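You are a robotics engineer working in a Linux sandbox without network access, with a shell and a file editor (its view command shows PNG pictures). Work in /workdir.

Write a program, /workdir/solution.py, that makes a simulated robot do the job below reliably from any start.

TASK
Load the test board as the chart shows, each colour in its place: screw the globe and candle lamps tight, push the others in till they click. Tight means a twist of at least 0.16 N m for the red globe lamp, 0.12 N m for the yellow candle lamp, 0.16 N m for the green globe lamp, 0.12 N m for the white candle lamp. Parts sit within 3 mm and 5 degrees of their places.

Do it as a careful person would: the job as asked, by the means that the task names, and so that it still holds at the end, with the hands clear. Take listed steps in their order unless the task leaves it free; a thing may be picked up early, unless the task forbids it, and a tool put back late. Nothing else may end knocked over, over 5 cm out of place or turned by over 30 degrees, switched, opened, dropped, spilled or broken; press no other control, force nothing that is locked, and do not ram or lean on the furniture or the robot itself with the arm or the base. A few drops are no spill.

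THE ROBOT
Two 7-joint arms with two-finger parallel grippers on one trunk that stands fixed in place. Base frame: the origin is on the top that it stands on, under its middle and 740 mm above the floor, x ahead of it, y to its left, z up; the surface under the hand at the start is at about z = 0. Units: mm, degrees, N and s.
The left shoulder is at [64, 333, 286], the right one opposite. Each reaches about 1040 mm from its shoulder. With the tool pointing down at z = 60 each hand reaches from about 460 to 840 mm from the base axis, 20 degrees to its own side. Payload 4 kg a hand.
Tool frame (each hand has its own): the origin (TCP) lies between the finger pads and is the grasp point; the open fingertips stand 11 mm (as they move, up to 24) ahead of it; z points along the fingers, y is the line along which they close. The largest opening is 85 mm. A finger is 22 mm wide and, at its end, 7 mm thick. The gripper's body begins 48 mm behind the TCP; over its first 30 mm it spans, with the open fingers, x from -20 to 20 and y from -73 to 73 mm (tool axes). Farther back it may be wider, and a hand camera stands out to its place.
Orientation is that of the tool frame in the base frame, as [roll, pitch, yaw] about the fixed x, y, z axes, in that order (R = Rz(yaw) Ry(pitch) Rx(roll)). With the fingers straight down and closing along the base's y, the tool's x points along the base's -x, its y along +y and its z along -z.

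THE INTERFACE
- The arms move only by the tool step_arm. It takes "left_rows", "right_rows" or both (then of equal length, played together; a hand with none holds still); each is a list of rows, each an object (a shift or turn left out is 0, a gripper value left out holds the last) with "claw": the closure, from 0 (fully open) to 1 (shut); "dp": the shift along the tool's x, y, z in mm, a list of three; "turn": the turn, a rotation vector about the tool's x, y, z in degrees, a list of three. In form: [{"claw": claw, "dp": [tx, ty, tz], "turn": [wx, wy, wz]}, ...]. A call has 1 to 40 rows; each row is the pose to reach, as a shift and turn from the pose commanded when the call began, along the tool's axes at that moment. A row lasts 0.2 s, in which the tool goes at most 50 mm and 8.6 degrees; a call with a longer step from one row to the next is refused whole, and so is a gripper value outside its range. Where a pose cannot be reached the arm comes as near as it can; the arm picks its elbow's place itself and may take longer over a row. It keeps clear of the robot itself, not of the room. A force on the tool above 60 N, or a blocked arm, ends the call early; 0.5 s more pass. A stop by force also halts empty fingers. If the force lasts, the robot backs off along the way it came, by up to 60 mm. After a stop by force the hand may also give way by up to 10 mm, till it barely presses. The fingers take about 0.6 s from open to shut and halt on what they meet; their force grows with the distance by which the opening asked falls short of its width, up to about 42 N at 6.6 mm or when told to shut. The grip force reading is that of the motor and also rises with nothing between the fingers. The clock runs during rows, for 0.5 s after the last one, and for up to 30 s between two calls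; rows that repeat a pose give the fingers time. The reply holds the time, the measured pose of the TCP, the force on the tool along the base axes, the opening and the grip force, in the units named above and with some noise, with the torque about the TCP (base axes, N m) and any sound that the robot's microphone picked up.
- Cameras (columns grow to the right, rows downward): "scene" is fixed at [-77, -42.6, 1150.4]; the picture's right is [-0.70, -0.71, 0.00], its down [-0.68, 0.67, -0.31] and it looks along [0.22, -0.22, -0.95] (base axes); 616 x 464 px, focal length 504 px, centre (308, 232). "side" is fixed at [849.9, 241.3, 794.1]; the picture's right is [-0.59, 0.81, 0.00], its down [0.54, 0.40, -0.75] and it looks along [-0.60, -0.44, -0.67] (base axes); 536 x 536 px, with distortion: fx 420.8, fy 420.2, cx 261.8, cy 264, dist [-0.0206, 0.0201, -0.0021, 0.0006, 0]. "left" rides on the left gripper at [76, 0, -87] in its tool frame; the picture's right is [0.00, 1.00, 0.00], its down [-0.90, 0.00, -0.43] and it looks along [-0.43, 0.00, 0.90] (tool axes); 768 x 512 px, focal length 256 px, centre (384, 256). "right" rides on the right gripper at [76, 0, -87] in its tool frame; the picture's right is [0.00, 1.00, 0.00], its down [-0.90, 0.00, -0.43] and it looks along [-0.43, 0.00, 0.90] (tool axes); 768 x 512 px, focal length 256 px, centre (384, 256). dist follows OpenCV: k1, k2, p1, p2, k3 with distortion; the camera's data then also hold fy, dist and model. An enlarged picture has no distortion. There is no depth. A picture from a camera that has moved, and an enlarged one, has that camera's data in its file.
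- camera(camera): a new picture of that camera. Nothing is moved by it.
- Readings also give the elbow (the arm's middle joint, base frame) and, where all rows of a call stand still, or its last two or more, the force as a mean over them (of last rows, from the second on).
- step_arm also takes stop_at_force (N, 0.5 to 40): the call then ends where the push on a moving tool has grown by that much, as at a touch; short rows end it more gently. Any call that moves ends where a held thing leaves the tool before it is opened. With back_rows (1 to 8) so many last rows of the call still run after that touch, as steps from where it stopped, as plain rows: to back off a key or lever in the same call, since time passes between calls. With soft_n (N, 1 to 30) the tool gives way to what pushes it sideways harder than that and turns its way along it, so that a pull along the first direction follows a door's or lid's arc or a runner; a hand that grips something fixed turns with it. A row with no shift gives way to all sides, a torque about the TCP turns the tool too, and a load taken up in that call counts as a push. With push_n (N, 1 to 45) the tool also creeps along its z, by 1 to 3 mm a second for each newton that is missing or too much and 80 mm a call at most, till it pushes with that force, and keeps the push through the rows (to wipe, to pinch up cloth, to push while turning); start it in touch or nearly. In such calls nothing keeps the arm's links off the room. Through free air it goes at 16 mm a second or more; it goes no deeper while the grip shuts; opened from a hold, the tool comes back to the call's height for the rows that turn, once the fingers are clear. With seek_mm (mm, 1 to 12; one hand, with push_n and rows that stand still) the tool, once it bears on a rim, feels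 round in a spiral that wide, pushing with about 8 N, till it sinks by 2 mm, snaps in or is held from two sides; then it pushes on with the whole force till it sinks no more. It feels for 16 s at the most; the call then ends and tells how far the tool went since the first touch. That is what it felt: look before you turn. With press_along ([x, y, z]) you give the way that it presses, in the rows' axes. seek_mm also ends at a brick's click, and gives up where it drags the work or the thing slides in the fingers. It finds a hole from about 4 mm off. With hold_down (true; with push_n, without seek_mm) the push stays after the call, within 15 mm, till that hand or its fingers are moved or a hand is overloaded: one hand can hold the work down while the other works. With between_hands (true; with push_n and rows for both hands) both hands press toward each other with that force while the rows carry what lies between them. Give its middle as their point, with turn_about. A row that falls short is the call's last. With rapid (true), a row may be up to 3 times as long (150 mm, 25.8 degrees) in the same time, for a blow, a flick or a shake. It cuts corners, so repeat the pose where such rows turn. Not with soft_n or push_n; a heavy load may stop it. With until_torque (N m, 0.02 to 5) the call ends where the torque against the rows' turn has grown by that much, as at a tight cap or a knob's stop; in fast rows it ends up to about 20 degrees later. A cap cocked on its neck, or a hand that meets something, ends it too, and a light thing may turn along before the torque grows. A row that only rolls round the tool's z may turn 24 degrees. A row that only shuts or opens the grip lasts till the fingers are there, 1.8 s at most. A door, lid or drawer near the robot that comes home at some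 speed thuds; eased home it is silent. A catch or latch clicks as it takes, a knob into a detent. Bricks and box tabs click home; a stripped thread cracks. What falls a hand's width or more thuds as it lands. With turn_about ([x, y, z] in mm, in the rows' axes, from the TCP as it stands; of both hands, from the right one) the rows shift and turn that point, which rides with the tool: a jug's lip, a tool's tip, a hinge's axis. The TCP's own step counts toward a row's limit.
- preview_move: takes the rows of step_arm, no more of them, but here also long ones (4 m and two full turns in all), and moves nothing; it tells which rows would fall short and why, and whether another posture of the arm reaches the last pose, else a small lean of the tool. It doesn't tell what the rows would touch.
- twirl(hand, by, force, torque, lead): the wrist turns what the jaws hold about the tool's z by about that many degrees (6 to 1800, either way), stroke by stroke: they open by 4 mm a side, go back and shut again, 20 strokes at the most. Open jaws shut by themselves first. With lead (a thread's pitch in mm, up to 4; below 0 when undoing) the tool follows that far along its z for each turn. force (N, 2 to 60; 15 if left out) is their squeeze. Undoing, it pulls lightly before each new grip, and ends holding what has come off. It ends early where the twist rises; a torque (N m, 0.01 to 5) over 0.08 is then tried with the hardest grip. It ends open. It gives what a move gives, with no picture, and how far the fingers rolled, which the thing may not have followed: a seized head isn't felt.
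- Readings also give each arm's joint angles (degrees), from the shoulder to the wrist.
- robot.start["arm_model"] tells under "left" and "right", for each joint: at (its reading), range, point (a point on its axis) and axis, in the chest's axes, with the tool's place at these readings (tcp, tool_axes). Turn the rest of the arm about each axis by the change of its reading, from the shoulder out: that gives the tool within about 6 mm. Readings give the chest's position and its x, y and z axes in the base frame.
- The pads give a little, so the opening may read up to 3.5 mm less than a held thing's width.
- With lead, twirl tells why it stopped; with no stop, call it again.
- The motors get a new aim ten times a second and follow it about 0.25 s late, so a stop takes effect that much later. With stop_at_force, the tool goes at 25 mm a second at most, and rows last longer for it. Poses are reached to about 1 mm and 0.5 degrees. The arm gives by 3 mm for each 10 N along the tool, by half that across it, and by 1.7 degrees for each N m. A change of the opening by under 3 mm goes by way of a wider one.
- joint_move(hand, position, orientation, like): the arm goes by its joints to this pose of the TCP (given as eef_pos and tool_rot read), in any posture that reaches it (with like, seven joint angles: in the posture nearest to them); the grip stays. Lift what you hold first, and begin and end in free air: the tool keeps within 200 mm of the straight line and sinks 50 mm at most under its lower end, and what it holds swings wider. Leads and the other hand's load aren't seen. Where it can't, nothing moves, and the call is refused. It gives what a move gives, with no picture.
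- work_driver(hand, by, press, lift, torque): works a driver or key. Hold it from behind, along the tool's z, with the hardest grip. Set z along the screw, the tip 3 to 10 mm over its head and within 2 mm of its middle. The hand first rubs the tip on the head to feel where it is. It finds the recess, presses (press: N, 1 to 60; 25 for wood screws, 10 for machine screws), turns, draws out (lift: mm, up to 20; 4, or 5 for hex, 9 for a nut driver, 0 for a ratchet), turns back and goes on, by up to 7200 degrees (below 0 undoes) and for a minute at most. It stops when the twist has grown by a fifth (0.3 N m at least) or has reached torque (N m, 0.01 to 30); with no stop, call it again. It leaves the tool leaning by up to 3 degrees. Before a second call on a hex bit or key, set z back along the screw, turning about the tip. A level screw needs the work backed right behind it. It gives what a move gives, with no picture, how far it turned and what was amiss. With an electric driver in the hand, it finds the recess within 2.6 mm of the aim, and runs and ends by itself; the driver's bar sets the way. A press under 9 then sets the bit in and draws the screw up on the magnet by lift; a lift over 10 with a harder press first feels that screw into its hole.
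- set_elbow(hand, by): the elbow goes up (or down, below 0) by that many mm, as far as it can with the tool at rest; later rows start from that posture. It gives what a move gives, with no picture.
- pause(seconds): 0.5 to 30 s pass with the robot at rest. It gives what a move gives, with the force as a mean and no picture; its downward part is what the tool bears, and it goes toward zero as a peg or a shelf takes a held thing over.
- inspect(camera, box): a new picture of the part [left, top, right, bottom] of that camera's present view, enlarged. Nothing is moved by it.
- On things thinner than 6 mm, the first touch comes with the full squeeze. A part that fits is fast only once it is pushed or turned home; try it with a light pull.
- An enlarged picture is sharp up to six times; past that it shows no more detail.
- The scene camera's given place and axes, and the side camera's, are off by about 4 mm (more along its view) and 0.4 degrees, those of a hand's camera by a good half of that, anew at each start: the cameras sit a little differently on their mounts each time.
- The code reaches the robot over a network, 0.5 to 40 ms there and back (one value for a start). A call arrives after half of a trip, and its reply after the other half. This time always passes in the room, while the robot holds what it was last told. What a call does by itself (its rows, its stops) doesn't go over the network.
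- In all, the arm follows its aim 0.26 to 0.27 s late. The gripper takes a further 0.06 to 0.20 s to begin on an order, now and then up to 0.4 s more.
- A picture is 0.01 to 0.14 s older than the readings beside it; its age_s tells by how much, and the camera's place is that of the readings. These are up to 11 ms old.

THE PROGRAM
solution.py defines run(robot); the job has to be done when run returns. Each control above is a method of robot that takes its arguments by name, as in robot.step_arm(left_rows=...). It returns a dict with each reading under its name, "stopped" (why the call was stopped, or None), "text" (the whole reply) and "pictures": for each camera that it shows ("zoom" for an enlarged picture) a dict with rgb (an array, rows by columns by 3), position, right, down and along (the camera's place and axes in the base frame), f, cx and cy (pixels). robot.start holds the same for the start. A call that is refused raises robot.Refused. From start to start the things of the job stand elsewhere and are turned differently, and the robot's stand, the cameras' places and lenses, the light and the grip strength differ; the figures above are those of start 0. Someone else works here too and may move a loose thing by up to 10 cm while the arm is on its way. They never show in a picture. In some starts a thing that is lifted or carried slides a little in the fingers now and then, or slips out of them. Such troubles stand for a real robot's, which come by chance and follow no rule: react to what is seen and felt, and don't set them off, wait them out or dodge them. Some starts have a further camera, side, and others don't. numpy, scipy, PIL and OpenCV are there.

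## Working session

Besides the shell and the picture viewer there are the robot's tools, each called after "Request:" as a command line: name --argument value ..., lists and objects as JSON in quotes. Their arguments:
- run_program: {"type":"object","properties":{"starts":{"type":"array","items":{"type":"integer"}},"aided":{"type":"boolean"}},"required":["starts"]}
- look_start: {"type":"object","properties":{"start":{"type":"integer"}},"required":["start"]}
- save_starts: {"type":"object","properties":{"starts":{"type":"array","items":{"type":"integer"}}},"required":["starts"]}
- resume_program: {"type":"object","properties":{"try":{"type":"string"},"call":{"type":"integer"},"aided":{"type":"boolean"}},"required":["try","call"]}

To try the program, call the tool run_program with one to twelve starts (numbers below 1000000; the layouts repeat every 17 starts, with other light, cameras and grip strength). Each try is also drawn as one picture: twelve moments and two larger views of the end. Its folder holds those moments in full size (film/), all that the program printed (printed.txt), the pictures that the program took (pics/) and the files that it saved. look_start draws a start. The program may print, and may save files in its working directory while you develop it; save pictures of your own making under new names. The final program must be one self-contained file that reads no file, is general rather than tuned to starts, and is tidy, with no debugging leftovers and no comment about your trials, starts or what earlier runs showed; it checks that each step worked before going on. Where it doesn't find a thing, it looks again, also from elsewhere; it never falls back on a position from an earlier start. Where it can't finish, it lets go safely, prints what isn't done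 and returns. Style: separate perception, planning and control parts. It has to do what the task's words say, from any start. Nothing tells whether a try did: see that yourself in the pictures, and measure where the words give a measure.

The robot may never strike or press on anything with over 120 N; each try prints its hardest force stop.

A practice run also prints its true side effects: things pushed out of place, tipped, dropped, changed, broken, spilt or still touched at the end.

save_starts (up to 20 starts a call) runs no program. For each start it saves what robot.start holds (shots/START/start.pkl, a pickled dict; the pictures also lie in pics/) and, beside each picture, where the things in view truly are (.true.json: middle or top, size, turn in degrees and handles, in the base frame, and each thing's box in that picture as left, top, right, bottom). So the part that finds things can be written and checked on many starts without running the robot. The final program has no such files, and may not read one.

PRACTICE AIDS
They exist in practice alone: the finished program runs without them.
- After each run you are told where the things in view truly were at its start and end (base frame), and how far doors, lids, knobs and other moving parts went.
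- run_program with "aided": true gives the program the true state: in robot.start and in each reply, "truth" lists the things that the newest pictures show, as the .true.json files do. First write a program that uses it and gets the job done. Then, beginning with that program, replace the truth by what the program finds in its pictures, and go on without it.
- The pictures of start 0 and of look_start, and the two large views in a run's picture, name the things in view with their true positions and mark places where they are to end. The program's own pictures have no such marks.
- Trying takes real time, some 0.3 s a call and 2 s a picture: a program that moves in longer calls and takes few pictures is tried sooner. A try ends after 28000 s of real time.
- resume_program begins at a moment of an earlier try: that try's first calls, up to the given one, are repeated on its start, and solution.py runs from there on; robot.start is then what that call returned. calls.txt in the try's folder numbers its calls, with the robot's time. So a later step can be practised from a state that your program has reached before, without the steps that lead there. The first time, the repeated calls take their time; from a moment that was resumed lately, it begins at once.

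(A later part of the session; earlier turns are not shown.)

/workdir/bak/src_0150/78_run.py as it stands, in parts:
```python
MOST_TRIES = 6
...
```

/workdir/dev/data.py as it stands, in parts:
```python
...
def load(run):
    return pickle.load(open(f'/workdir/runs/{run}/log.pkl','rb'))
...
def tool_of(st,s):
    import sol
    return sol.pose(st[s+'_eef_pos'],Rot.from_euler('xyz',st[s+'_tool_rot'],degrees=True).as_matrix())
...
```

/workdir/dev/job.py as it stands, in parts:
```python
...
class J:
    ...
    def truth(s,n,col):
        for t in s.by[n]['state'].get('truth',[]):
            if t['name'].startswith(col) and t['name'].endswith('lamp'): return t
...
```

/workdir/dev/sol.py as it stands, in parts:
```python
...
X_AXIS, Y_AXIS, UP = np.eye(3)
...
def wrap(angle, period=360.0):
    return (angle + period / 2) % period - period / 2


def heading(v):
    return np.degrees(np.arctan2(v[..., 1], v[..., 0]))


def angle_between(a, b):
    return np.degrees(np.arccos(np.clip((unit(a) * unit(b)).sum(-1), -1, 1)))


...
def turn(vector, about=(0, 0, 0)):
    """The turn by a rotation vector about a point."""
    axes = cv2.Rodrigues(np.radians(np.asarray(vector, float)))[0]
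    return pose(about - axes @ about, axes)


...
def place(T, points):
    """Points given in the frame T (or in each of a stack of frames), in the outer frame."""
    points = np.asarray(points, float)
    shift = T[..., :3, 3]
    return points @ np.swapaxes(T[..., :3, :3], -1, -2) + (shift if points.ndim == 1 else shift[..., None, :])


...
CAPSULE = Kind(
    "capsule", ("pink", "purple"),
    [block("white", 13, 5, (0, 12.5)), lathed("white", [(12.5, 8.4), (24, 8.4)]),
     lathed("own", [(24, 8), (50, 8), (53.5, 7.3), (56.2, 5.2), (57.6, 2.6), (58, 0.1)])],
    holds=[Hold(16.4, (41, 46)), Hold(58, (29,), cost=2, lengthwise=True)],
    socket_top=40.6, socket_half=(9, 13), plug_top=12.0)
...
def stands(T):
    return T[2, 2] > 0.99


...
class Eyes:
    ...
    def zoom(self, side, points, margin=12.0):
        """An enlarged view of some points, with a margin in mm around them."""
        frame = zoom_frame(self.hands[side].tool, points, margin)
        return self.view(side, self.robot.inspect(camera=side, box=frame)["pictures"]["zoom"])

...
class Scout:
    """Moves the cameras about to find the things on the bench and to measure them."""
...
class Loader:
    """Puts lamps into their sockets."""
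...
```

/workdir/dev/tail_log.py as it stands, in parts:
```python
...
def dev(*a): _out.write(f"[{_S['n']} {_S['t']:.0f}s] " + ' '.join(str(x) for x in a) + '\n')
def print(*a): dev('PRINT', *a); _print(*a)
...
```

View /workdir/v/a.png

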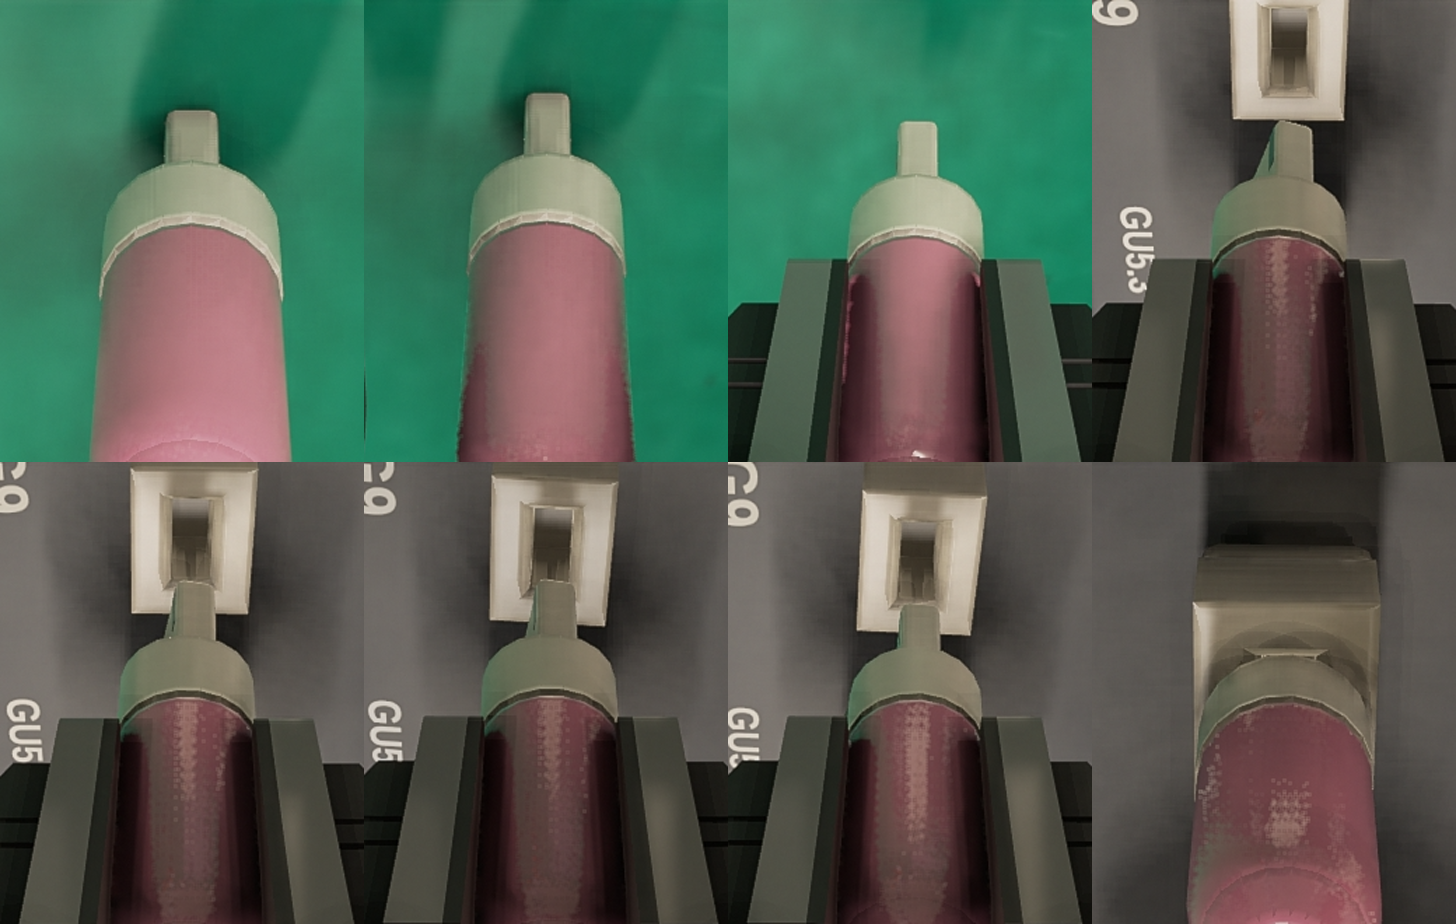

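```bash
cd /workdir/dev; for f in job.py y1.py y2.py y3.py tail_yaw.py tail_log.py build.sh; do echo "=== $f"; cat $f; done; ls ../runs | awk -F_ '{print $1}' | uniq -c | tail -20; nproc
```

```text
=== job.py
from data import *
from sol import *
import sol, os
np.set_printoptions(precision=1,suppress=True,linewidth=200)
class J:
    def __init__(s,run):
        s.dir=f'/workdir/data/{run}' if os.path.isdir(f'/workdir/data/{run}') else f'/workdir/runs/{run}'; s.D=D=pickle.load(open(s.dir+'/job.pkl','rb')); s.log=D['log']; s.by={l['n']:l for l in s.log}
        s.M={k:ArmModel(D['start'],k) for k in SIDES}; s.w=w=World([s.M[k].column for k in SIDES]); w.board,w.chart,w.crate,w.carriers=D['world']
        s.op={k:Optics(**{'mount':HAND_CAMERA if k!='scene' else camera_pose([l for l in s.log if l['cam']=='scene'][0]['pic']),**v}) for k,v in D['optics'].items()}; s.L={l.colour:l for l in w.lamps}
        for l,f in zip(s.log,[f for f in sorted(glob.glob(s.dir+'/pics/*.png'),key=lambda f:int(os.path.basename(f).split('_')[0])) if '/000_' not in f]): l['file']=f
        for l in w.lamps: l.socket=D['sockets'][l.colour]
    def rgb(s,l): return cv2.imread(l['file'])[:,:,::-1].copy()
    def view(s,n):
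        l=s.by[n]; st=l['state']; c=l['cam']; arms=[]
        for k in SIDES:
            so=s.M[k].solids(np.array(st[k+'_joint angles'])); arms+=so if k!=c else so[:2]
        v=View(dict(l['pic'],rgb=s.rgb(l)),s.op[c],arms,*((tool_of(st,c),min(st[c+'_width'],85)) if c!='scene' else ())); v.n=n; v.cam=c; v.l=l
        if c!='scene': v.reading=tool_of(st,c)
        return v
    def at(s,n):
        for l in s.w.lamps: l.pose=s.by[n]['lamps'][l.colour]
    def truth(s,n,col):
        for t in s.by[n]['state'].get('truth',[]):
            if t['name'].startswith(col) and t['name'].endswith('lamp'): return t
    def true_pose(s,n,col):
        t=s.truth(n,col); k=s.L[col].kind
        return t and flat_pose(*t['centre'][:2],t['yaw'],t['foot_top_z'][0])
def crop_on(v,lamp,T,draw=True,size=384,edges=None,pad=8):
    px=v.project(place(T,lamp.kind.corners)); c=(px.min(0)+px.max(0))/2; k=size/(np.ptp(px,axis=0).max()+2*pad/v.pixel_size(T[:3,3]))
    M=np.array([[k,0,size/2-k*c[0]],[0,k,size/2-k*c[1]]]); a=cv2.warpAffine(v.rgb,M,(size,size),flags=cv2.INTER_CUBIC)
    if draw:
        for pc in lamp.kind.pieces:
            h=cv2.convexHull((((v.project(place(T,pc.corners))-c)*k+size/2)*16).astype(np.int32)); cv2.polylines(a,[h],True,(255,0,255),1,cv2.LINE_AA,4)
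    if edges:
        for p,w in zip(edges.found,edges.strength):
            q=((p-c)*k+size/2).round().astype(int); cv2.circle(a,tuple(map(int,q)),1,(255,255,0) if w>.3 else (255,0,0),-1)
    return a
=== y1.py
import re,glob
for f in sorted(glob.glob('/workdir/runs/01[36]*/dev.txt')+glob.glob('/workdir/runs/02[034]*/dev.txt')):
    cur={}
    L=open(f).read().split('\n'); col=None; seq=[]
    for l in L:
        m=re.search(r'>> examine:(\w+)',l)
        if m: col=m[1]; seq=[]
        if col not in('pink','purple'): continue
        m=re.search(r'(find_plug|measure_lamp|measure_held|stands_there) p\w+ .*tilt (\S+) dyaw (\S+)',l)
        if m: seq.append({'find_plug':'P','measure_lamp':'L','measure_held':'H','stands_there':'END'}[m[1]]+m[3]+('*' if m[2] not in '0 1 2'.split() else ''))
        m=re.search(r'enter (\S+) off',l)
        if m: seq.append('e'+m[1])
        m=re.search(r'plan_transfer.*lean (\d+)',l)
        if m: seq.append('lean'+m[1])
        if 'stands_there p' in l and (abs(float(seq[-1][3:].strip('*')))>2.5 or any(s[0]=='e' and float(s[1:])>3.5 for s in seq)): print(f[14:-8],' '.join(s for s in seq if s[0]!='L'))
=== y2.py
import re,glob,sys
for f in sorted(sum((glob.glob(f'/workdir/runs/{a}*/dev.txt') for a in sys.argv[1:]),[])):
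    col=None
    for l in open(f):
        m=re.search(r'>> screw_home:(\w+)',l)
        if m: col=m[1]; o=''
        if not col: continue
        m=re.search(r'twist_further (\S+)',l)
        if m: o+=' %d'%round(float(m[1])*100)
        m=re.search(r"until_torque.* Tz (\S+) (row (\d+))?",l)
        if m: o+=f' [r{m[3]}:{-round(float(m[1])*100)}]' if m[2] else ' [-]'
        m=re.search(r'TRUE (.*)',l)
        if m: o+=f' <{m[1]}>'
        if '>> confirm' in l: print(f[23:-8],col[0],o); col=None
=== y3.py
"plug views of a capsule: run colour trueyaw"
from job import *
j=J(sys.argv[1]); c=sys.argv[2]; L=j.L[c]; ty=float(sys.argv[3])
ls=[l for l in j.log if l['tag']==f'examine:{c}' and l['key']=='zoom']; pk=[l for l in j.log if l['tag']==f'pick:{c}'][0]
j.at(pk['n']); T=L.pose; V=[j.view(l['n']) for l in ls]; ob=obstacles_around(j.w,L); S=T@turn(UP*wrap(ty-heading(T[:3,0]),180)); ims=[]
for v in V:
    print(v.n,'off edge %.0f slant %.0f dist %.0f'%(off_edge(S,v.eye),angle_between(v.eye-T[:3,3],UP),norm(v.eye-T[:3,3])),'alone %.1f'%wrap(heading(fit_plug(L,S,[v],ob)[:3,0])-ty,180))
    px=v.project(place(S,UP*10)); k=360/(32/v.pixel_size(S[:3,3])); M=np.array([[k,0,180-k*px[0]],[0,k,180-k*px[1]]]); a=cv2.warpAffine(v.rgb,M,(360,360),flags=cv2.INTER_CUBIC)
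    e=lamp_edges(v,L,S,ob,1.0)
    for p,w,q in zip(e.found,e.strength,v.project(place(S,e.points))):
        cv2.circle(a,tuple(map(int,(q-px)*k+180)),1,(255,0,255),-1); cv2.circle(a,tuple(map(int,(p-px)*k+180)),1,(255,255,0) if w>.3 else (255,0,0),-1)
    ims.append(a)
print('all %.1f'%wrap(heading(fit_plug(L,S,V,ob)[:3,0])-ty,180))
cv2.imwrite('/workdir/v/a.png',np.hstack(ims)[:,:,::-1])
=== tail_yaw.py


_sv = Scout.survey
def _s(self):
    _sv(self)
    for l in self.world.lamps:
        if l.kind is not CAPSULE: l.tries = MOST_TRIES
Scout.survey = _s
Scout.check_board = lambda s: None
_lg = Loader.let_go
def _l(self, T):
    hand, lamp = self.load.hand, self.load.lamp
    if lamp.felt_home:
        def yaw():
            self.eyes.zoom(hand.side, self.load.lamp.points * 0 + T[:3, 3], 30); t = _S['truth'][lamp.colour]
            return wrap(t['yaw'] - 90, 180)
        def tw(angles, T0): hand.play(hand.rows([turn(UP * a, T[:3, 3]) @ T0 for a in angles]))
        T0 = hand.tool; dev('TW', lamp.colour, 'first', yaw(), 'w', hand.opening)
        for sq, A, e in ((1.2, 8, 6), (1.2, 8, -6), (2.2, 8, 6), (2.2, 8, -6), (2.2, 8, 0), (1.2, 16, 0), (2.2, 16, 0), (3.2, 16, 0)):
            hand.set_opening(30); tw([0] * 4, T0); hand.set_opening(0); d = e - yaw(); tw([d / 2] + [d] * 3, T0); y0 = yaw()
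            hand.set_opening(30); tw([0] * 4, T0); hand.set_opening(16.4 - sq); o = f'sq {sq} A {A} from {y0} {yaw()} w {hand.opening} g {hand.read("grasp_force")}'
            for a, b in ((0, A), (A, -A), (-A, 0)):
                tw(list(np.linspace(a, b, int(abs(a - b) / 3) + 1)[1:]) + [b] * 2, T0); o += f' | {yaw()} Tz {hand.read("torque")[2]}'
            dev('TW', o)
    _lg(self, T)
Loader.let_go = _l
=== tail_log.py


# ---- development logging (not part of the final program) ----
import pickle, time, traceback
np.set_printoptions(precision=1, suppress=True, linewidth=200)
_out = open('dev.txt', 'w', buffering=1); _print = print; _S = dict(n=0, t=0, truth={}, tag='', log=[], cell=None)
def dev(*a): _out.write(f"[{_S['n']} {_S['t']:.0f}s] " + ' '.join(str(x) for x in a) + '\n')
def print(*a): dev('PRINT', *a); _print(*a)
class _Proxy:
    def __init__(s, r): s.r = r; s.start = r.start; s.Refused = r.Refused; s.last = dict(r.start); s.truth(r.start)
    def truth(s, o):
        for t in o.get('truth', []):
            if t['name'].endswith('lamp'): _S['truth'][t['name'].split()[0]] = dict(t, n=_S['n'])
    def __getattr__(s, name):
        def f(**k):
            if _S['t'] > 2800: raise RuntimeError('dev time limit')
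            try: o = getattr(s.r, name)(**k)
            except s.r.Refused as e: dev('REFUSED', name, e); raise
            _S['n'] += 1; _S['t'] = o.get('t', _S['t']); s.last.update(o); s.truth(o)
            if name == 'preview_move':
                if 'every row is in reach' not in o['text']: dev('    PREVIEW', list(k)[0][0], len(list(k.values())[0]), o['text'][:260].replace('\n', ' | '))
                return o
            odd = {a: str(b)[:200] for a, b in o.items() if not a.startswith(('left_', 'right_', 'chest', 'truth', 'pictures', 'text', 'stopped')) and a not in ('t', 'taken') and 'allow a turn' not in a and 'times; it has' not in a}
            opts = {a: (np.round(b, 2) if not isinstance(b, str) else b) for a, b in k.items() if not a.endswith('rows')}
            side = 'left' if 'left_rows' in k else 'right' if 'right_rows' in k else None
            if side and (opts or odd or o['stopped'] or 'claw' in k[side + '_rows'][0]):
                dev('   ', side[0], len(k[side + '_rows']), opts, 'p', o[side + '_eef_pos'], 'w', o[side + '_width'], 'F', o[side + '_contact_force'], 'Tz', o[side + '_torque'][2], (o['stopped'] or '')[11:80], {a[:24]: b for a, b in odd.items()} or '')
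            elif odd: dev('   ', name, odd)
            if o.get('pictures') and name in ('camera', 'inspect'):
                key, p = list(o['pictures'].items())[0]; c = _S['cell']
                _S['log'].append(dict(n=_S['n'], key=key, cam=k['camera'], box=k.get('box'), tag=_S['tag'], pic={a: b for a, b in p.items() if a != 'rgb'},
                    state={a: b for a, b in s.last.items() if a not in ('pictures', 'arm_model', 'text')}, lamps={l.colour: l.pose for l in c.world.lamps},
                    held=_S.get('loader') and _S['loader'].load and (_S['loader'].load.lamp.colour, _S['loader'].load.held, _S['loader'].load.hold.width)))
            return o
        return f
def _err(lamp, T):
    t = _S['truth'].get(lamp.colour)
    if T is None: return 'None'
    s = f"tip {T[:3, 3]} tilt {angle_between(T[:3, 2], UP):.1f} yaw {heading(T[:3, 0]):.1f}"
    if t:
        c = lamp.kind.corners; s += f" ERR({_S['n'] - t['n']}) {place(T, (c.min(0) + c.max(0)) / 2) - t['centre']} tilt {t.get('tilt')} dyaw {wrap(heading(T[:3, 0]) - t['yaw'], 180):.1f}"
    return s
def _wrap(owner, name, after=None, tag=False):
    g = owner if isinstance(owner, dict) else None; f = g[name] if g else getattr(owner, name)
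    def w(*a, **k):
        old = _S['tag']; t = time.process_time()
        if tag: _S['tag'] = name + ''.join(':' + x.colour for x in a if isinstance(x, Lamp)); dev('>>', _S['tag'])
        try: r = f(*a, **k)
        finally: _S['tag'] = old
        if after and (m := after(r, *a, **k)): dev('  ', name, m, f'cpu {time.process_time() - t:.1f}')
        return r
    g.__setitem__(name, w) if g else setattr(owner, name, w)
_G = globals()
for _c, _names in ((Scout, 'survey board_views read_chart find_again examine check_board'), (Loader, 'pick carry plug_in start_thread screw_home reach_round confirm set_down recover')):
    for _n in _names.split(): _wrap(_c, _n, tag=True)
_wrap(Cell, '__init__', lambda r, s, robot: _S.update(cell=s)); _wrap(Loader, '__init__', lambda r, s, *a: _S.update(loader=s))
_wrap(_G, 'calibrate', lambda r, w, v: f"{w.board[:2, 3]} {heading(w.board[:3, 0]):.2f} " + ' '.join(f'{k}{o.correction[:3, 3]}{turn_vector(o.correction)}' for k, o in _S['cell'].eyes.optics.items()))
_wrap(LampSearch, 'find', lambda r, s, *a: f"{s.lamp.colour} {r[0]:.2f} {_err(s.lamp, r[1])}")
_wrap(_G, 'measure_lamp', lambda r, w, l, v, *a, **k: f"{l.colour} {len(v)} q {r[0]:.2f} {_err(l, r[1])}")
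_wrap(_G, 'measure_held', lambda r, w, l, hold, v, h, *a, **k: f"{l.colour} q {r[0]:.2f} d {r[1][:3, 3] - h[:3, 3]} {turn_vector(r[1] @ inverse(h))} {_err(l, v.tool @ r[1])}")
_wrap(_G, 'find_plug', lambda r, l, *a: f'{l.colour} {r[0]:.1f} {_err(l, r[1])}')
_wrap(Hand, 'swing_to', lambda r, s, *a: f'{s.side} {s.tool[:3, 3]}')
_wrap(_G, 'stands_there', lambda r, w, l, v, *a, **k: f"{l.colour} {r} {_err(l, l.pose)}")
_wrap(_G, 'presence', lambda r, w, l, v: r != 0 and r < 0.1 and f"{l.colour} {r:.2f} {_err(l, l.pose)}")
_wrap(_G, 'plan_transfer', lambda r, *a, **k: r and f"{r.side} {'socket' if r.into_socket else r.target[:3, 3]} lean {r.grip.lean:.0f} w {r.grip.hold.width} open {r.grip.opening} at {r.grip.tool[:3, 3]} cost {r.cost:.1f}" or 'None')
_wrap(Hand, 'twist_further', lambda r, *a: f'{r:.2f}')
_wrap(Loader, 'enter', lambda r, s, T: f'{r:.1f} off {s.load.pose[:2, 3] - T[:2, 3]}')
_run = run
def run(robot):
    try: _run(_Proxy(robot))
    except Exception: dev(traceback.format_exc()); _print(traceback.format_exc()[-600:])
    finally:
        w = _S['cell'].world; dev('END cpu', round(time.process_time()))
        pickle.dump(dict(log=_S['log'], start={k: v for k, v in robot.start.items() if k != 'pictures'}, world=(w.board, w.chart, w.crate, w.carriers), sockets={l.colour: l.socket for l in w.lamps},
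                         optics={k: vars(o) for k, o in _S['cell'].eyes.optics.items()}), open('job.pkl', 'wb'))
=== build.sh
#!/bin/bash
# usage: dev/build.sh [dev tail files]
cd /workdir; cat src/*.py "$@" > solution.py; cat src/*.py > dev/sol.py; python -c "import ast;ast.parse(open('/workdir/solution.py').read())"; wc -l solution.py
      1 018
      1 019
      6 020
     12 021
      2 022
      4 023
      8 024
      2 025
     12 026
     12 027
      1 028
      1 029
     12 030
     12 031
     12 032
     12 033
      1 034
      1 036
      6 037
     12 038
2
```

```bash
cd /workdir && cat src/20_view.py; cat src/70_scout.py
```

```text
# ======================================================================================
# Perception: pictures
# ======================================================================================

# Each pixel gets one of these labels. Hues: (from, to, least saturation), with the bench's mat at MAT_HUE.
MAT_HUE, MAT_VALUE = 160.0, 0.5
HUES = {"red": (-12, 15, 0.4), "orange": (16, 39, 0.3), "yellow": (39, 66, 0.35), "green": (90, 146, 0.3),
        "mat": (146, 173, 0.25), "teal": (173, 203, 0.3), "blue": (205, 245, 0.18), "purple": (252, 305, 0.2),
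        "pink": (312, 348, 0.13)}
LABEL = {name: i for i, name in enumerate(("hidden", "grey", "white", "black", *HUES, "known"))}


def weights(default=0.0, **by_label):
    """A table of values by label. Hidden pixels count nothing."""
    return np.array([0.0] + [by_label.get(name, default) for name in list(LABEL)[1:]], np.float32)


def to_hsv(rgb):
    return cv2.cvtColor(rgb.astype(np.float32), cv2.COLOR_RGB2HSV)


def camera_pose(picture):
    return pose(picture["position"], np.transpose([picture[k] for k in ("right", "down", "along")]))


@dataclass(eq=False)
class Optics:
    """What has been learnt about a camera: how it sits on its mount, and its colours."""
    mount: np.ndarray       # its given pose on the tool, or in the room
    correction: np.ndarray = field(default_factory=lambda: np.eye(4))
    gains: np.ndarray = field(default_factory=lambda: np.full(3, 1 / 255, np.float32))
    hue_shift: float = 0.0

    def balance(self, pictures):
        """Sets the gains so that pale things on the mat are neutral and the mat has its usual hue and brightness."""
        rgb = np.vstack([picture[::4, ::4] for picture in pictures]) / 255
        hue, saturation, value = np.moveaxis(to_hsv(rgb), -1, 0)
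        mat = (np.abs(hue - MAT_HUE) < 22) & (saturation > 0.35) & (value > 0.2)
        if mat.mean() < 0.01:
            return
        level = np.median(value[mat])
        pale = (saturation < 0.25) & (value > level) & (value < 0.97) & (ndimage.uniform_filter(1.0 * mat, 15) > 0.45)
        white = np.median(rgb[pale] / rgb[pale][:, 1:2], axis=0) if pale.sum() > 30 else np.ones(3)
        self.gains = (MAT_VALUE / level / white / 255).astype(np.float32)
        self.hue_shift = MAT_HUE - np.median(to_hsv(rgb / white)[mat][:, 0])

    def labels(self, rgb):
        hue, saturation, value = np.moveaxis(to_hsv(cv2.GaussianBlur(rgb * self.gains, (0, 0), 0.7)), -1, 0)
        hue = hue + self.hue_shift * (np.abs(hue - MAT_HUE) < 50)
        hue = np.where(hue > 348, hue - 360, hue)
        labels = np.full(hue.shape, LABEL["grey"], np.uint8)
        for name, (low, high, least) in HUES.items():
            labels[(hue >= low) & (hue < high) & (saturation > least)] = LABEL[name]
        mat = (labels == LABEL["mat"]).astype(np.float32)
        light = (cv2.blur(value * mat, (151, 151)) + 0.02 * MAT_VALUE) / (cv2.blur(mat, (151, 151)) + 0.02)
        labels[(labels == LABEL["grey"]) & (value > 1.33 * light)] = LABEL["white"]
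        labels[(value < 0.58 * light) & (value * saturation < 0.065)] = LABEL["black"]
        return labels


class View:
    """A picture with its camera's pose. Fingers and arms in front of the scene are labelled as hidden."""

    def __init__(self, picture, optics, arms=(), tool=np.eye(4), opening=None):
        self.rgb, self.optics, self.tool = picture["rgb"], optics, tool
        self.focal, self.centre = picture["f"], np.array([picture["cx"], picture["cy"]]) - 0.5
        self.size = np.array(self.rgb.shape[1::-1])
        shapes = [solid.corners() for solid in arms]
        for bounds, outline in () if opening is None else hand_parts(opening):
            shapes.append(place(tool, [(x, *p) for x in bounds for p in outline]))
        self.covered = self.stencil(shapes, grow=0.012 * self.focal)
        self.marked = None      # the labels without what the fixtures account for

    @property
    def pose(self):
        return self.tool @ self.optics.mount @ self.optics.correction

    @property
    def eye(self):
        return self.pose[:3, 3]

    def labels(self):
        return self.optics.labels(self.rgb) * ~self.covered

    def forget_labels(self):
        self.marked = None
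        vars(self).pop("labels", None)

    def project(self, points):
        local = place(inverse(self.pose), points)
        return self.centre + self.focal * local[..., :2] / np.maximum(local[..., 2:], 1e-3)

    def pixel_size(self, point):
        """How many mm one pixel spans at a point."""
        return max((point - self.eye) @ self.pose[:3, 2], 1.0) / self.focal

    def stencil(self, shapes, grow=0.0):
        """The pixels that convex shapes, each given by its corners, would cover."""
        mask = np.zeros(self.rgb.shape[:2], np.uint8)
        for corners in shapes:
            corners = corners[place(inverse(self.pose), corners)[:, 2] > 5]
            if len(corners) > 2:
                hull = cv2.convexHull(np.round(np.clip(self.project(corners), -2e4, 2e4)).astype(np.int32))
                cv2.fillConvexPoly(mask, hull, 1)
                if grow:
                    cv2.polylines(mask, [hull], True, 1, int(2 * grow) + 1)
        return mask > 0

    def lookup(self, pixels, image=None):
        """The labels (or the values of another image) at pixels; 0 outside the picture."""
        image = self.labels if image is None else image
        u, v = np.moveaxis(np.floor(np.clip(pixels, -9, 9999) + 0.5).astype(np.int32), -1, 0)
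        inside = (u >= 0) & (v >= 0) & (u < self.size[0]) & (v < self.size[1])
        return image[v * inside, u * inside] * inside

    def tones(self, pixels):
        """Colours at rows of pixels, as brightness and two chroma values that shadows change little."""
        rgb = cv2.remap(self.rgb, pixels.astype(np.float32), None, cv2.INTER_LINEAR) * self.optics.gains
        total = rgb.sum(-1, keepdims=True) + 0.25
        chroma = rgb @ np.array([(1.3, -1.3, 0), (-1.0, -1.0, 2.0)]).T / total
        return np.concatenate([0.8 * np.sqrt(total), chroma], -1)


# ======================================================================================
# The job
# ======================================================================================

class Cell:
    """The robot with what it knows of its bench."""

    def __init__(self, robot):
        readings = dict(robot.start)
        self.hands = {side: Hand(robot, side, readings) for side in SIDES}
        self.models = {side: hand.model for side, hand in self.hands.items()}
        self.eyes = Eyes(robot, self.hands)
        self.world = World([model.column for model in self.models.values()])
        self.active = None      # the side of the hand at work

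    def other(self, hand):
        return self.hands[SIDES[hand.side == SIDES[0]]]

    def router(self, hand, without=(), socket=None):
        return Router(self.world, hand.model, self.other(hand).solids, without, socket, hand.approves)

    def park(self, hand):
        """Draws an arm up and out of the way, and gives it an easy posture."""
        goal = plan_parking(self.world, hand.model)
        if not hand.is_at(goal.tool, 20.0):
            path = None if hand.stuck else self.router(hand).way_to(hand.state, goal.tool)
            hand.travel(path) if path else hand.rise(SWING_HEIGHT)
        if hand.cramped or not hand.is_at(goal.tool, 20.0):
            if not hand.swing_to(goal) and any(map(hand.swing_to, stopovers(hand.model))):
                hand.swing_to(goal)

    def engage(self, side):
        """Parks the other arm and returns the hand that is to work."""
        hand, self.active = self.hands[side], side
        self.park(self.other(hand))
        if hand.cramped:
            self.park(hand)
        hand.lift_elbow()
        return hand

    def nearest_hand(self, points):
        return self.engage(likely_side(self.models, points, self.active))


class Scout:
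    """Moves the cameras about to find the things on the bench and to measure them."""

    def __init__(self, cell):
        self.cell, self.world, self.eyes = cell, cell.world, cell.eyes
        self.visited = []

    def survey(self):
        """Finds the board, reads the chart and finds the lamps."""
        for hand in self.cell.hands.values():
            hand.rise(SURVEY_HEIGHT)
        views = [self.eyes.wide(camera) for camera in self.eyes.optics]
        self.eyes.balance(views)
        find_fixtures(self.world, views)
        views += self.overview(self.bench_cells())
        self.eyes.balance(views)
        find_fixtures(self.world, views)
        if self.world.board is None or self.world.chart is None:
            raise Setback("the board and its chart were not found")
        views += self.board_views()
        find_fixtures(self.world, views)
        calibrate(self.world, views)
        measure_chart(self.world, views)
        find_carriers(self.world, views)
        self.read_chart(views)
        for lamp in sorted(self.world.lamps, key=lambda lamp: (lamp.colour not in HUES, lamp.colour)):
            merit, T = LampSearch(self.world, lamp, views).find()
            lamp.pose = T if merit > DOUBTFUL else None

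    def bench_cells(self):
        middle, half = (0, 700) if self.world.board is None else (self.world.board[1, 3], 520)
        return grid(spaced(60, 560, 60), middle + spaced(-half, half, 60), [30])

    def overview(self, cells, close=False):
        """Yields views from new places until each of some cells has been shown about three times."""
        need = np.full(len(cells), 3.0)
        distances = {side: norm(cells - model.foot) for side, model in self.cell.models.items()}
        for side in sorted(SIDES, key=lambda side: distances[side].mean()):
            own = distances[side] < np.minimum(*distances.values()) + 150
            if not own.any() or need[own].mean() < 0.5:
                continue
            hand = self.cell.engage(side)
            for _ in range(6):
                state = replace(hand.state, opening=FULL_OPENING)
                path = plan_overview(self.cell.router(hand), state, cells[own], need[own], self.visited[-12:])
                if not path:
                    break
                hand.travel(path, FULL_OPENING)
                hand.lift_elbow()
                self.visited.append(hand.tool)
                view = self.eyes.zoom(side, cells, 40) if close else self.eyes.wide(side)
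                need = np.maximum(need - well_seen(view, cells), 0)
                yield view

    def look(self, hand, points, slant, wish, lamp=None):
        """Brings a hand's camera to where it sees some points, or a lamp's plug, well; returns whether it could."""
        blockers = Obstacles(self.world.solids([lamp]) + self.world.columns + self.cell.other(hand).solids)
        details = plug_points(lamp) if lamp and lamp.kind.plug_top else points
        state = replace(hand.state, opening=FULL_OPENING)
        path = plan_look(self.cell.router(hand), state, points, slant, wish, blockers, details)
        hand.travel(path, FULL_OPENING)
        return bool(path)

    def socket_tops(self):
        return place(self.world.board, [(x, y, kind.socket_top + 6) for kind, x, y in SOCKETS])

    def board_views(self):
        """Close views of the sockets from above by both hands, each with its camera turned three ways."""
        tops, views = self.socket_tops(), []
        for side in sorted(SIDES, key=lambda side: side != self.cell.active):
            hand, own = self.cell.engage(side), []
            near = tops[np.argsort(norm(tops - hand.model.foot))[:5]]
            for _ in range(3):
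                if self.look(hand, near, 15, turned_otherwise(own)):
                    own.append(self.eyes.zoom(side, near, 30))
            views += own
        return views

    def read_chart(self, views):
        cells = place(self.world.chart @ SHEET, [(x, y, 5) for x, y in CHART_CELLS])
        looks = []
        while not read_chart(self.world, looks or views):
            hand = self.cell.nearest_hand([self.world.board[:3, 3]])
            if len(looks) > 3 or not self.look(hand, cells, 55, from_other_sides(looks, cells.mean(0))):
                raise Setback("the chart could not be read")
            looks.append(self.eyes.zoom(hand.side, cells, 30))

    def find_again(self, lamp):
        """Looks for a lamp near its last place, then farther around, then all over the bench."""
        views, best = [], (0.0, None)
        for reach in (130.0, 300.0, None) if lamp.last_seen is not None else (None,):
            centre = reach and lamp.last_seen * (1, 1, 0)
            cells = centre + grid(*[np.linspace(-reach, reach, 5)] * 2, [30]) if reach else self.bench_cells()
            for view in self.overview(cells, close=True):
                views.append(view)
                if len(views) > 2:
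                    best = max(best, LampSearch(self.world, lamp, views).find(centre, reach), key=first)
                if best[0] > SURE:
                    break
            if best[0] > (LIKELY if reach else POSSIBLE):
                lamp.pose = best[1]
                return
        raise Setback(f"the {lamp} was not found")

    def missing(self, view, lamps):
        """Those of some lamps that a view doesn't show in their places."""
        near = [lamp for lamp in lamps if lamp.pose is not None and norm(lamp.pose[:3, 3] - view.eye) < 500]
        return [lamp for lamp in near if presence(self.world, lamp, view) < ABSENT]

    def examine(self, hand, lamp):
        """Measures a lamp from close by, from several sides if it lies or has a plug; returns the views."""
        kind, views = lamp.kind, []
        count = 3 if not stands(lamp.pose) else 2 if kind.plug_top else 1

        def look_at_lamp(wish):
            if not self.look(hand, lamp.points, 35 if count == 1 else 55, wish, lamp) and lamp.tries < MANY_TRIES:
                hand.stuck = True
                raise Setback(f"the camera did not get a close view of the {lamp}")
            if not views:
                self.check_others(self.eyes.wide(hand.side), lamp)
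            views.append(self.eyes.zoom(hand.side, lamp.points, 12 if stands(lamp.pose) else 25))
            self.check_presence(lamp, views[-1])

        while len(views) < 5:
            look_at_lamp(from_other_sides(views, lamp.points.mean(0)))
            if len(views) < count:
                continue
            if not stands(lamp.pose):
                merit, T = LampSearch(self.world, lamp, views).find(place(lamp.pose, kind.heart), 40.0)
                lamp.pose = T if merit > DOUBTFUL else lamp.pose
            self.measure(lamp, views)
            if not kind.plug_top:
                return views
            clearness, lamp.pose = find_plug(lamp, lamp.pose, views, obstacles_around(self.world, lamp))
            if clearness > CLEAR_PLUG:
                break
        look_at_lamp(edge_on(lamp.pose))
        lamp.pose = find_plug(lamp, lamp.pose, views, obstacles_around(self.world, lamp))[1]
        return views

    def check_others(self, view, lamp):
        """Makes sure that the other loose lamps are still where the paths take them to be."""
        moved = self.missing(view, [other for other in self.world.lamps
                                    if other is not lamp and not other.done and other.tries < FEW_TRIES])
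        for other in moved:
            other.tries += 1
            other.lose()
        if moved:
            raise Setback(f"the {moved[0]} is no longer where it was")

    def check_presence(self, lamp, view):
        if self.missing(view, [lamp]):
            lamp.lose()
            raise Setback(f"the {lamp} is no longer where it was")

    def measure(self, lamp, views):
        """Refines a lamp's pose, and makes sure that it is the lamp of that colour."""
        quality, T = measure_lamp(self.world, lamp, views)
        if quality < (FAIR_FIT if lamp.tries < FEW_TRIES else POOR_FIT):
            lamp.ruled_out += [lamp.pose] * bool(quality < POOR_FIT)
            lamp.lose()
            raise Setback(f"the {lamp} could not be measured")
        if colour_lead(lamp, T, views, obstacles_around(self.world, lamp)) < -0.4:
            twin = self.world.twin(lamp)
            lamp.lose(None if twin.done or twin.pose is None else twin.pose[:3, 3])
            twin.pose = twin.pose if twin.done else T
            raise Setback(f"the {twin} was taken for the {lamp}")
        lamp.pose = T

    def check_board(self):
        """Looks over the board once more and forgets the lamps that are not in their sockets after all."""
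        tops = self.socket_tops()
        hand = self.cell.nearest_hand(tops)
        if self.look(hand, tops + UP * 40, 15, turned_otherwise([])):
            for lamp in self.missing(self.eyes.zoom(hand.side, tops + UP * 40, 40), self.world.lamps):
                lamp.tries += 1
                lamp.lose()
```

```bash
cd /workdir/dev && ls -d ../data/*/job.pkl ../runs/*/job.pkl 2>/dev/null | wc -l; cat > u1.py <<'EOF'
"in-hand capsule pictures with truth: error of the stored and of the newest estimate"
from job import *
out=[]
for f in sorted(glob.glob('/workdir/runs/*/job.pkl')+glob.glob('/workdir/data/*/job.pkl')):
    run=f.split('/')[-2]
    try: j=J(run)
    except Exception as e: print(run,'skip',str(e)[:40]); continue
    for l in j.log:
        if l['key']!='zoom' or not l.get('held') or l['held'][0] not in('pink','purple') or 'file' not in l or not os.path.exists(l['file']): continue
        c,held,w=l['held']; t=j.truth(l['n'],c)
        if not t or w>20: continue
        T=tool_of(l['state'],l['cam'])@held
        if angle_between(T[:3,2],UP)>8: continue
        out.append((run,l['n'],l['tag'],c,wrap(t['yaw']-heading(T[:3,0]),180),angle_between((tool_of(l['state'],l['cam']))[:3,2],-UP)))
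print(len(out)); pickle.dump(out,open('/workdir/v/held_cases.pkl','wb'))
for o in out:
    if abs(o[4])>3.5: print(o[0],o[1],o[2],'%.1f lean %.0f'%o[4:])
e=np.abs([o[4] for o in out]); print(np.percentile(e,[50,75,90,95]))
EOF
python u1.py 2>&1 | tail -70
```

```text
72
025_start51 155 plug_in 3.9 lean 12
025_start51 157 plug_in -3.9 lean 12
025_start51 161 plug_in -4.0 lean 12
025_start51 163 plug_in -3.9 lean 12
025_start51 169 plug_in -7.9 lean 12
025_start51 171 plug_in 5.0 lean 12
025_start51 185 plug_in -14.8 lean 12
025_start51 187 plug_in 15.0 lean 12
025_start51 201 plug_in -13.1 lean 12
025_start51 203 plug_in 11.8 lean 12
025_start51 217 plug_in -10.8 lean 12
025_start51 219 plug_in 12.3 lean 12
025_start51 258 plug_in 3.8 lean 12
025_start51 262 plug_in 3.8 lean 12
025_start51 264 plug_in 3.9 lean 12
025_start51 268 plug_in 4.9 lean 12
025_start51 270 plug_in -4.5 lean 12
025_start51 272 plug_in 10.0 lean 12
025_start51 280 plug_in 4.9 lean 12
025_start51 284 plug_in -4.1 lean 12
025_start51 286 plug_in -12.2 lean 12
025_start51 288 plug_in 4.1 lean 12
025_start51 290 plug_in -4.3 lean 12
025_start51 294 plug_in -4.3 lean 12
025_start51 296 plug_in -8.3 lean 11
025_start51 302 plug_in -4.0 lean 12
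025_start51 304 plug_in 9.8 lean 12
025_start51 306 plug_in 4.0 lean 11
025_start51 312 plug_in 7.0 lean 12
025_start51 318 plug_in -10.0 lean 12
025_start51 320 plug_in 4.7 lean 12
025_start51 334 plug_in -5.9 lean 12
025_start51 336 plug_in 6.0 lean 12
025_start51 350 plug_in -15.0 lean 11
025_start51 352 plug_in 14.5 lean 12
025_start51 366 plug_in -12.1 lean 12
025_start51 368 plug_in 16.7 lean 12
025_start51 382 plug_in -11.1 lean 12
025_start51 384 plug_in 10.7 lean 11
025_start58 103 plug_in 4.2 lean 0
025_start58 117 plug_in -3.7 lean 1
025_start58 167 plug_in 6.9 lean 0
025_start58 181 plug_in -16.0 lean 0
025_start58 183 plug_in 14.8 lean 0
025_start58 197 plug_in -12.8 lean 1
025_start58 199 plug_in 9.9 lean 0
025_start58 213 plug_in -9.8 lean 1
025_start58 215 plug_in 10.9 lean 0
025_start58 265 plug_in 3.8 lean 1
025_start58 267 plug_in -4.0 lean 1
025_start58 269 plug_in 11.0 lean 0
025_start58 277 plug_in 6.2 lean 0
025_start58 283 plug_in -10.7 lean 1
025_start58 285 plug_in 4.5 lean 0
025_start58 293 plug_in -4.9 lean 0
025_start58 297 plug_in 4.0 lean 0
025_start58 301 plug_in 8.0 lean 0
025_start58 313 plug_in -4.2 lean 1
025_start58 315 plug_in -9.9 lean 1
025_start58 317 plug_in 4.1 lean 1
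025_start58 331 plug_in -7.3 lean 1
025_start58 333 plug_in 7.1 lean 0
025_start58 347 plug_in -15.1 lean 0
025_start58 349 plug_in 14.9 lean 1
025_start58 363 plug_in -12.2 lean 1
025_start58 365 plug_in 15.1 lean 1
025_start58 379 plug_in -10.9 lean 1
025_start58 381 plug_in 8.0 lean 1
025_start58 383 plug_in 4.0 lean 0
[ 1.9  4.4 10.7 12.3]
```

```bash
cd /workdir/dev && grep -h " TW " ../runs/025_*/dev.txt | cut -c1-170; python - <<'EOF'
import pickle,numpy as np
o=[x for x in pickle.load(open('/workdir/v/held_cases.pkl','rb')) if not x[0].startswith('025')]
print(len(o))
for x in o:
    if abs(x[4])>2.5: print(x[0],x[1],x[2],'%.1f lean %.0f'%x[4:])
print(np.percentile(np.abs([x[4] for x in o]),[50,75,90,95]))
EOF
```

```text
[93 115s] TW pink first 1.0 w 16.6
[109 128s] TW sq 1.2 A 8 from 5.0 5.0 w 16.1 g 3.1 | 5.0 Tz 0.0 | 3.0 Tz 0.01 | 4.0 Tz 0.01
[125 142s] TW sq 1.2 A 8 from -3.0 -3.0 w 16.1 g 2.3 | -3.0 Tz -0.02 | -3.0 Tz 0.0 | -3.0 Tz -0.04
[141 155s] TW sq 2.2 A 8 from 2.0 2.0 w 16.2 g 4.6 | 3.0 Tz 0.01 | 3.0 Tz 0.03 | 3.0 Tz -0.01
[157 169s] TW sq 2.2 A 8 from -4.0 -4.0 w 16.3 g 4.6 | -2.0 Tz 0.02 | -4.0 Tz 0.0 | -4.0 Tz 0.02
[173 182s] TW sq 2.2 A 8 from 0.0 0.0 w 16.4 g 5.4 | 0.0 Tz -0.01 | -3.0 Tz 0.0 | 0.0 Tz 0.02
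[189 198s] TW sq 1.2 A 16 from 0.0 0.0 w 16.4 g 2.9 | 1.0 Tz -0.02 | -1.0 Tz -0.01 | 1.0 Tz 0.04
[205 213s] TW sq 2.2 A 16 from 0.0 0.0 w 16.4 g 5.1 | 3.0 Tz -0.04 | -4.0 Tz 0.0 | 1.0 Tz 0.04
[221 228s] TW sq 3.2 A 16 from 1.0 1.0 w 16.2 g 6.9 | 5.0 Tz -0.04 | -4.0 Tz 0.02 | 3.0 Tz -0.02
[258 271s] TW purple first 4.0 w 16.4
[274 285s] TW sq 1.2 A 8 from 6.0 5.0 w 16.5 g 2.8 | 4.0 Tz 0.02 | 2.0 Tz -0.01 | 3.0 Tz -0.01
[290 300s] TW sq 1.2 A 8 from -4.0 -4.0 w 16.4 g 2.5 | -4.0 Tz -0.03 | -4.0 Tz -0.02 | -4.0 Tz -0.06
[306 314s] TW sq 2.2 A 8 from 2.0 2.0 w 16.2 g 4.2 | 4.0 Tz -0.04 | 2.0 Tz -0.01 | 4.0 Tz -0.01
[322 328s] TW sq 2.2 A 8 from -3.0 -3.0 w 16.3 g 5.3 | -2.0 Tz -0.01 | -3.0 Tz 0.02 | -1.0 Tz 0.04
[338 342s] TW sq 2.2 A 8 from 0.0 0.0 w 16.2 g 5.3 | 2.0 Tz 0.0 | -2.0 Tz -0.06 | -1.0 Tz -0.01
[354 357s] TW sq 1.2 A 16 from 0.0 0.0 w 16.5 g 2.7 | 1.0 Tz -0.03 | -1.0 Tz -0.02 | 0.0 Tz 0.04
[370 373s] TW sq 2.2 A 16 from 0.0 0.0 w 16.3 g 5.7 | 4.0 Tz 0.0 | 1.0 Tz 0.0 | 1.0 Tz -0.06
[386 388s] TW sq 3.2 A 16 from 0.0 0.0 w 16.5 g 6.6 | 5.0 Tz -0.03 | -5.0 Tz 0.01 | -2.0 Tz -0.01
[89 117s] TW pink first 0.0 w 16.2
[105 130s] TW sq 1.2 A 8 from 6.0 0.0 w 16.4 g 3.5 | 5.0 Tz -0.01 | -4.0 Tz 0.02 | 3.0 Tz 0.01
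[121 143s] TW sq 1.2 A 8 from -6.0 -1.0 w 16.6 g 3.1 | 4.0 Tz -0.01 | -5.0 Tz 0.04 | 2.0 Tz -0.06
[137 155s] TW sq 2.2 A 8 from 5.0 1.0 w 16.5 g 6.0 | 6.0 Tz -0.07 | -5.0 Tz 0.02 | 3.0 Tz -0.02
[153 168s] TW sq 2.2 A 8 from -6.0 0.0 w 16.5 g 5.7 | 5.0 Tz -0.08 | -6.0 Tz 0.02 | 1.0 Tz -0.04
[169 181s] TW sq 2.2 A 8 from 0.0 0.0 w 16.2 g 5.9 | 5.0 Tz 0.01 | -1.0 Tz -0.01 | 1.0 Tz 0.0
[185 198s] TW sq 1.2 A 16 from 0.0 0.0 w 16.6 g 2.6 | 0.0 Tz 0.0 | -1.0 Tz -0.01 | 0.0 Tz -0.03
[201 214s] TW sq 2.2 A 16 from -1.0 -1.0 w 16.5 g 5.4 | 3.0 Tz 0.0 | -6.0 Tz 0.04 | 0.0 Tz -0.02
[217 230s] TW sq 3.2 A 16 from -1.0 0.0 w 16.3 g 12.8 | 6.0 Tz -0.06 | -5.0 Tz 0.01 | 2.0 Tz 0.0
[255 275s] TW purple first 2.0 w 16.4
[271 288s] TW sq 1.2 A 8 from 6.0 4.0 w 16.3 g 3.7 | 4.0 Tz -0.01 | 3.0 Tz 0.02 | 3.0 Tz 0.0
[287 300s] TW sq 1.2 A 8 from -3.0 -3.0 w 16.2 g 3.4 | -3.0 Tz 0.0 | -3.0 Tz -0.02 | -3.0 Tz 0.0
[303 314s] TW sq 2.2 A 8 from 4.0 4.0 w 16.3 g 5.9 | 5.0 Tz -0.04 | 0.0 Tz 0.01 | 1.0 Tz -0.03
[319 327s] TW sq 2.2 A 8 from -4.0 -4.0 w 16.3 g 5.1 | -2.0 Tz -0.02 | -4.0 Tz 0.04 | -1.0 Tz 0.0
[335 340s] TW sq 2.2 A 8 from -1.0 -1.0 w 16.5 g 6.2 | 1.0 Tz -0.01 | -1.0 Tz 0.0 | 0.0 Tz -0.01
[351 355s] TW sq 1.2 A 16 from 0.0 0.0 w 16.2 g 3.0 | 1.0 Tz 0.01 | -1.0 Tz 0.0 | 0.0 Tz -0.04
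[367 370s] TW sq 2.2 A 16 from 0.0 0.0 w 16.2 g 5.8 | 4.0 Tz 0.04 | -1.0 Tz 0.0 | 1.0 Tz 0.04
[383 385s] TW sq 3.2 A 16 from 0.0 0.0 w 16.2 g 12.6 | 5.0 Tz -0.01 | -8.0 Tz 0.08 | 4.0 Tz -0.03
47
024_start107 1105 set_down -2.9 lean 36
024_start105 588 plug_in 4.1 lean 55
024_start105 776 plug_in -6.8 lean 37
024_start107 1105 set_down -2.9 lean 36
024_start114 825 plug_in 3.1 lean 36
024_start116 963 set_down 6.0 lean 45
024_start117 1230 pick:pink -9.1 lean 0
024_start117 1233 plug_in -6.0 lean 1
[0.83991571 1.48048938 3.50622687 6.02952707]
```

```bash
cd /workdir && rm -rf bak/src_2150 && cp -r src bak/src_2150 && cat bak/src_2150/*.py | md5sum && cat > dev/tail_turn.py <<'EOF'


_rng = np.random.default_rng()
_sv = Scout.survey
def _s(self):
    _sv(self)
    for l in self.world.lamps:
        if l.kind is not CAPSULE: l.tries = MOST_TRIES
Scout.survey = _s
Scout.check_board = lambda s: None
_ex = Scout.examine
def _e(self, hand, lamp):
    v = _ex(self, hand, lamp)
    if stands(lamp.pose):
        lamp.off = _rng.choice([-1, 1]) * _rng.uniform(3, 30); dev('OFF', lamp.colour, round(lamp.off, 1))
        lamp.pose = lamp.pose @ turn(UP * lamp.off)
    return v
Scout.examine = _e
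_pk = Loader.pick
def _p(self, hand, lamp, grip, views):
    real = Loader.look_at_load
    Loader.look_at_load = lambda s: s.eyes.zoom(hand.side, place(s.load.pose, lamp.kind.corners), 16)
    try: _pk(self, hand, lamp, grip, views)
    finally: Loader.look_at_load = real
Loader.pick = _p
EOF
dev/build.sh dev/tail_log.py dev/tail_turn.py; cat src/78_run.py
```

```text
e4c897b0d149d5d076b5cef442a4d4eb  -
2782 solution.py
def next_lamp(cell):
    """The lamp to work on. Lost ones are found first. Threads come before plugs, but before both come lamps that are
    in the way. Those that lie or are hard to reach come first, while there is most room. Troublesome ones wait."""
    world = cell.world
    blocked = [lamp for lamp in world.lamps if lamp.blocked and lamp.pose is not None]

    def rank(lamp):
        troubled = lamp.tries >= MANY_TRIES
        if lamp.pose is None:
            return troubled, -1
        in_the_way = lamp.tries < FEW_TRIES and world.lies_by_threads(lamp)
        in_the_way |= any(norm(other.points - lamp.points[:, None]).min() < 80 for other in blocked)
        ends = [lamp.pose[:3, 3], world.seat(lamp)[:3, 3]]
        side = likely_side(cell.models, ends, cell.active)
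        return (troubled, lamp.blocked, not lamp.threaded, not in_the_way, not lamp.kind.lead, stands(lamp.pose),
                arm_effort(cell.models[side], ends) < 1.1, side != cell.active)

    return min((lamp for lamp in world.lamps if not lamp.done and lamp.tries < MOST_TRIES), key=rank, default=None)


def load_board(cell):
    scout = Scout(cell)
    loader = Loader(cell, scout)

    def attempt(step, *arguments):
        try:
            step(*arguments)
        except (Setback, ValueError) as setback:       # the second is a fit or a plan that fails numerically
            print(f"Setback: {setback}.")
            loader.recover()
            return False
        return True

    if any(attempt(scout.survey) for _ in range(4)):
        while lamp := next_lamp(cell):
            if not attempt(loader.advance, lamp):
                lamp.tries += 1
            if not next_lamp(cell):
                attempt(scout.check_board)
    for hand in cell.hands.values():
        attempt(cell.park, hand)


def run(robot):
    cell = Cell(robot)
    load_board(cell)
    left = [str(lamp) for lamp in cell.world.lamps if not lamp.done]
    print("Not done: " + ", ".join(left) + "." if left else "All lamps are in their sockets.")
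```

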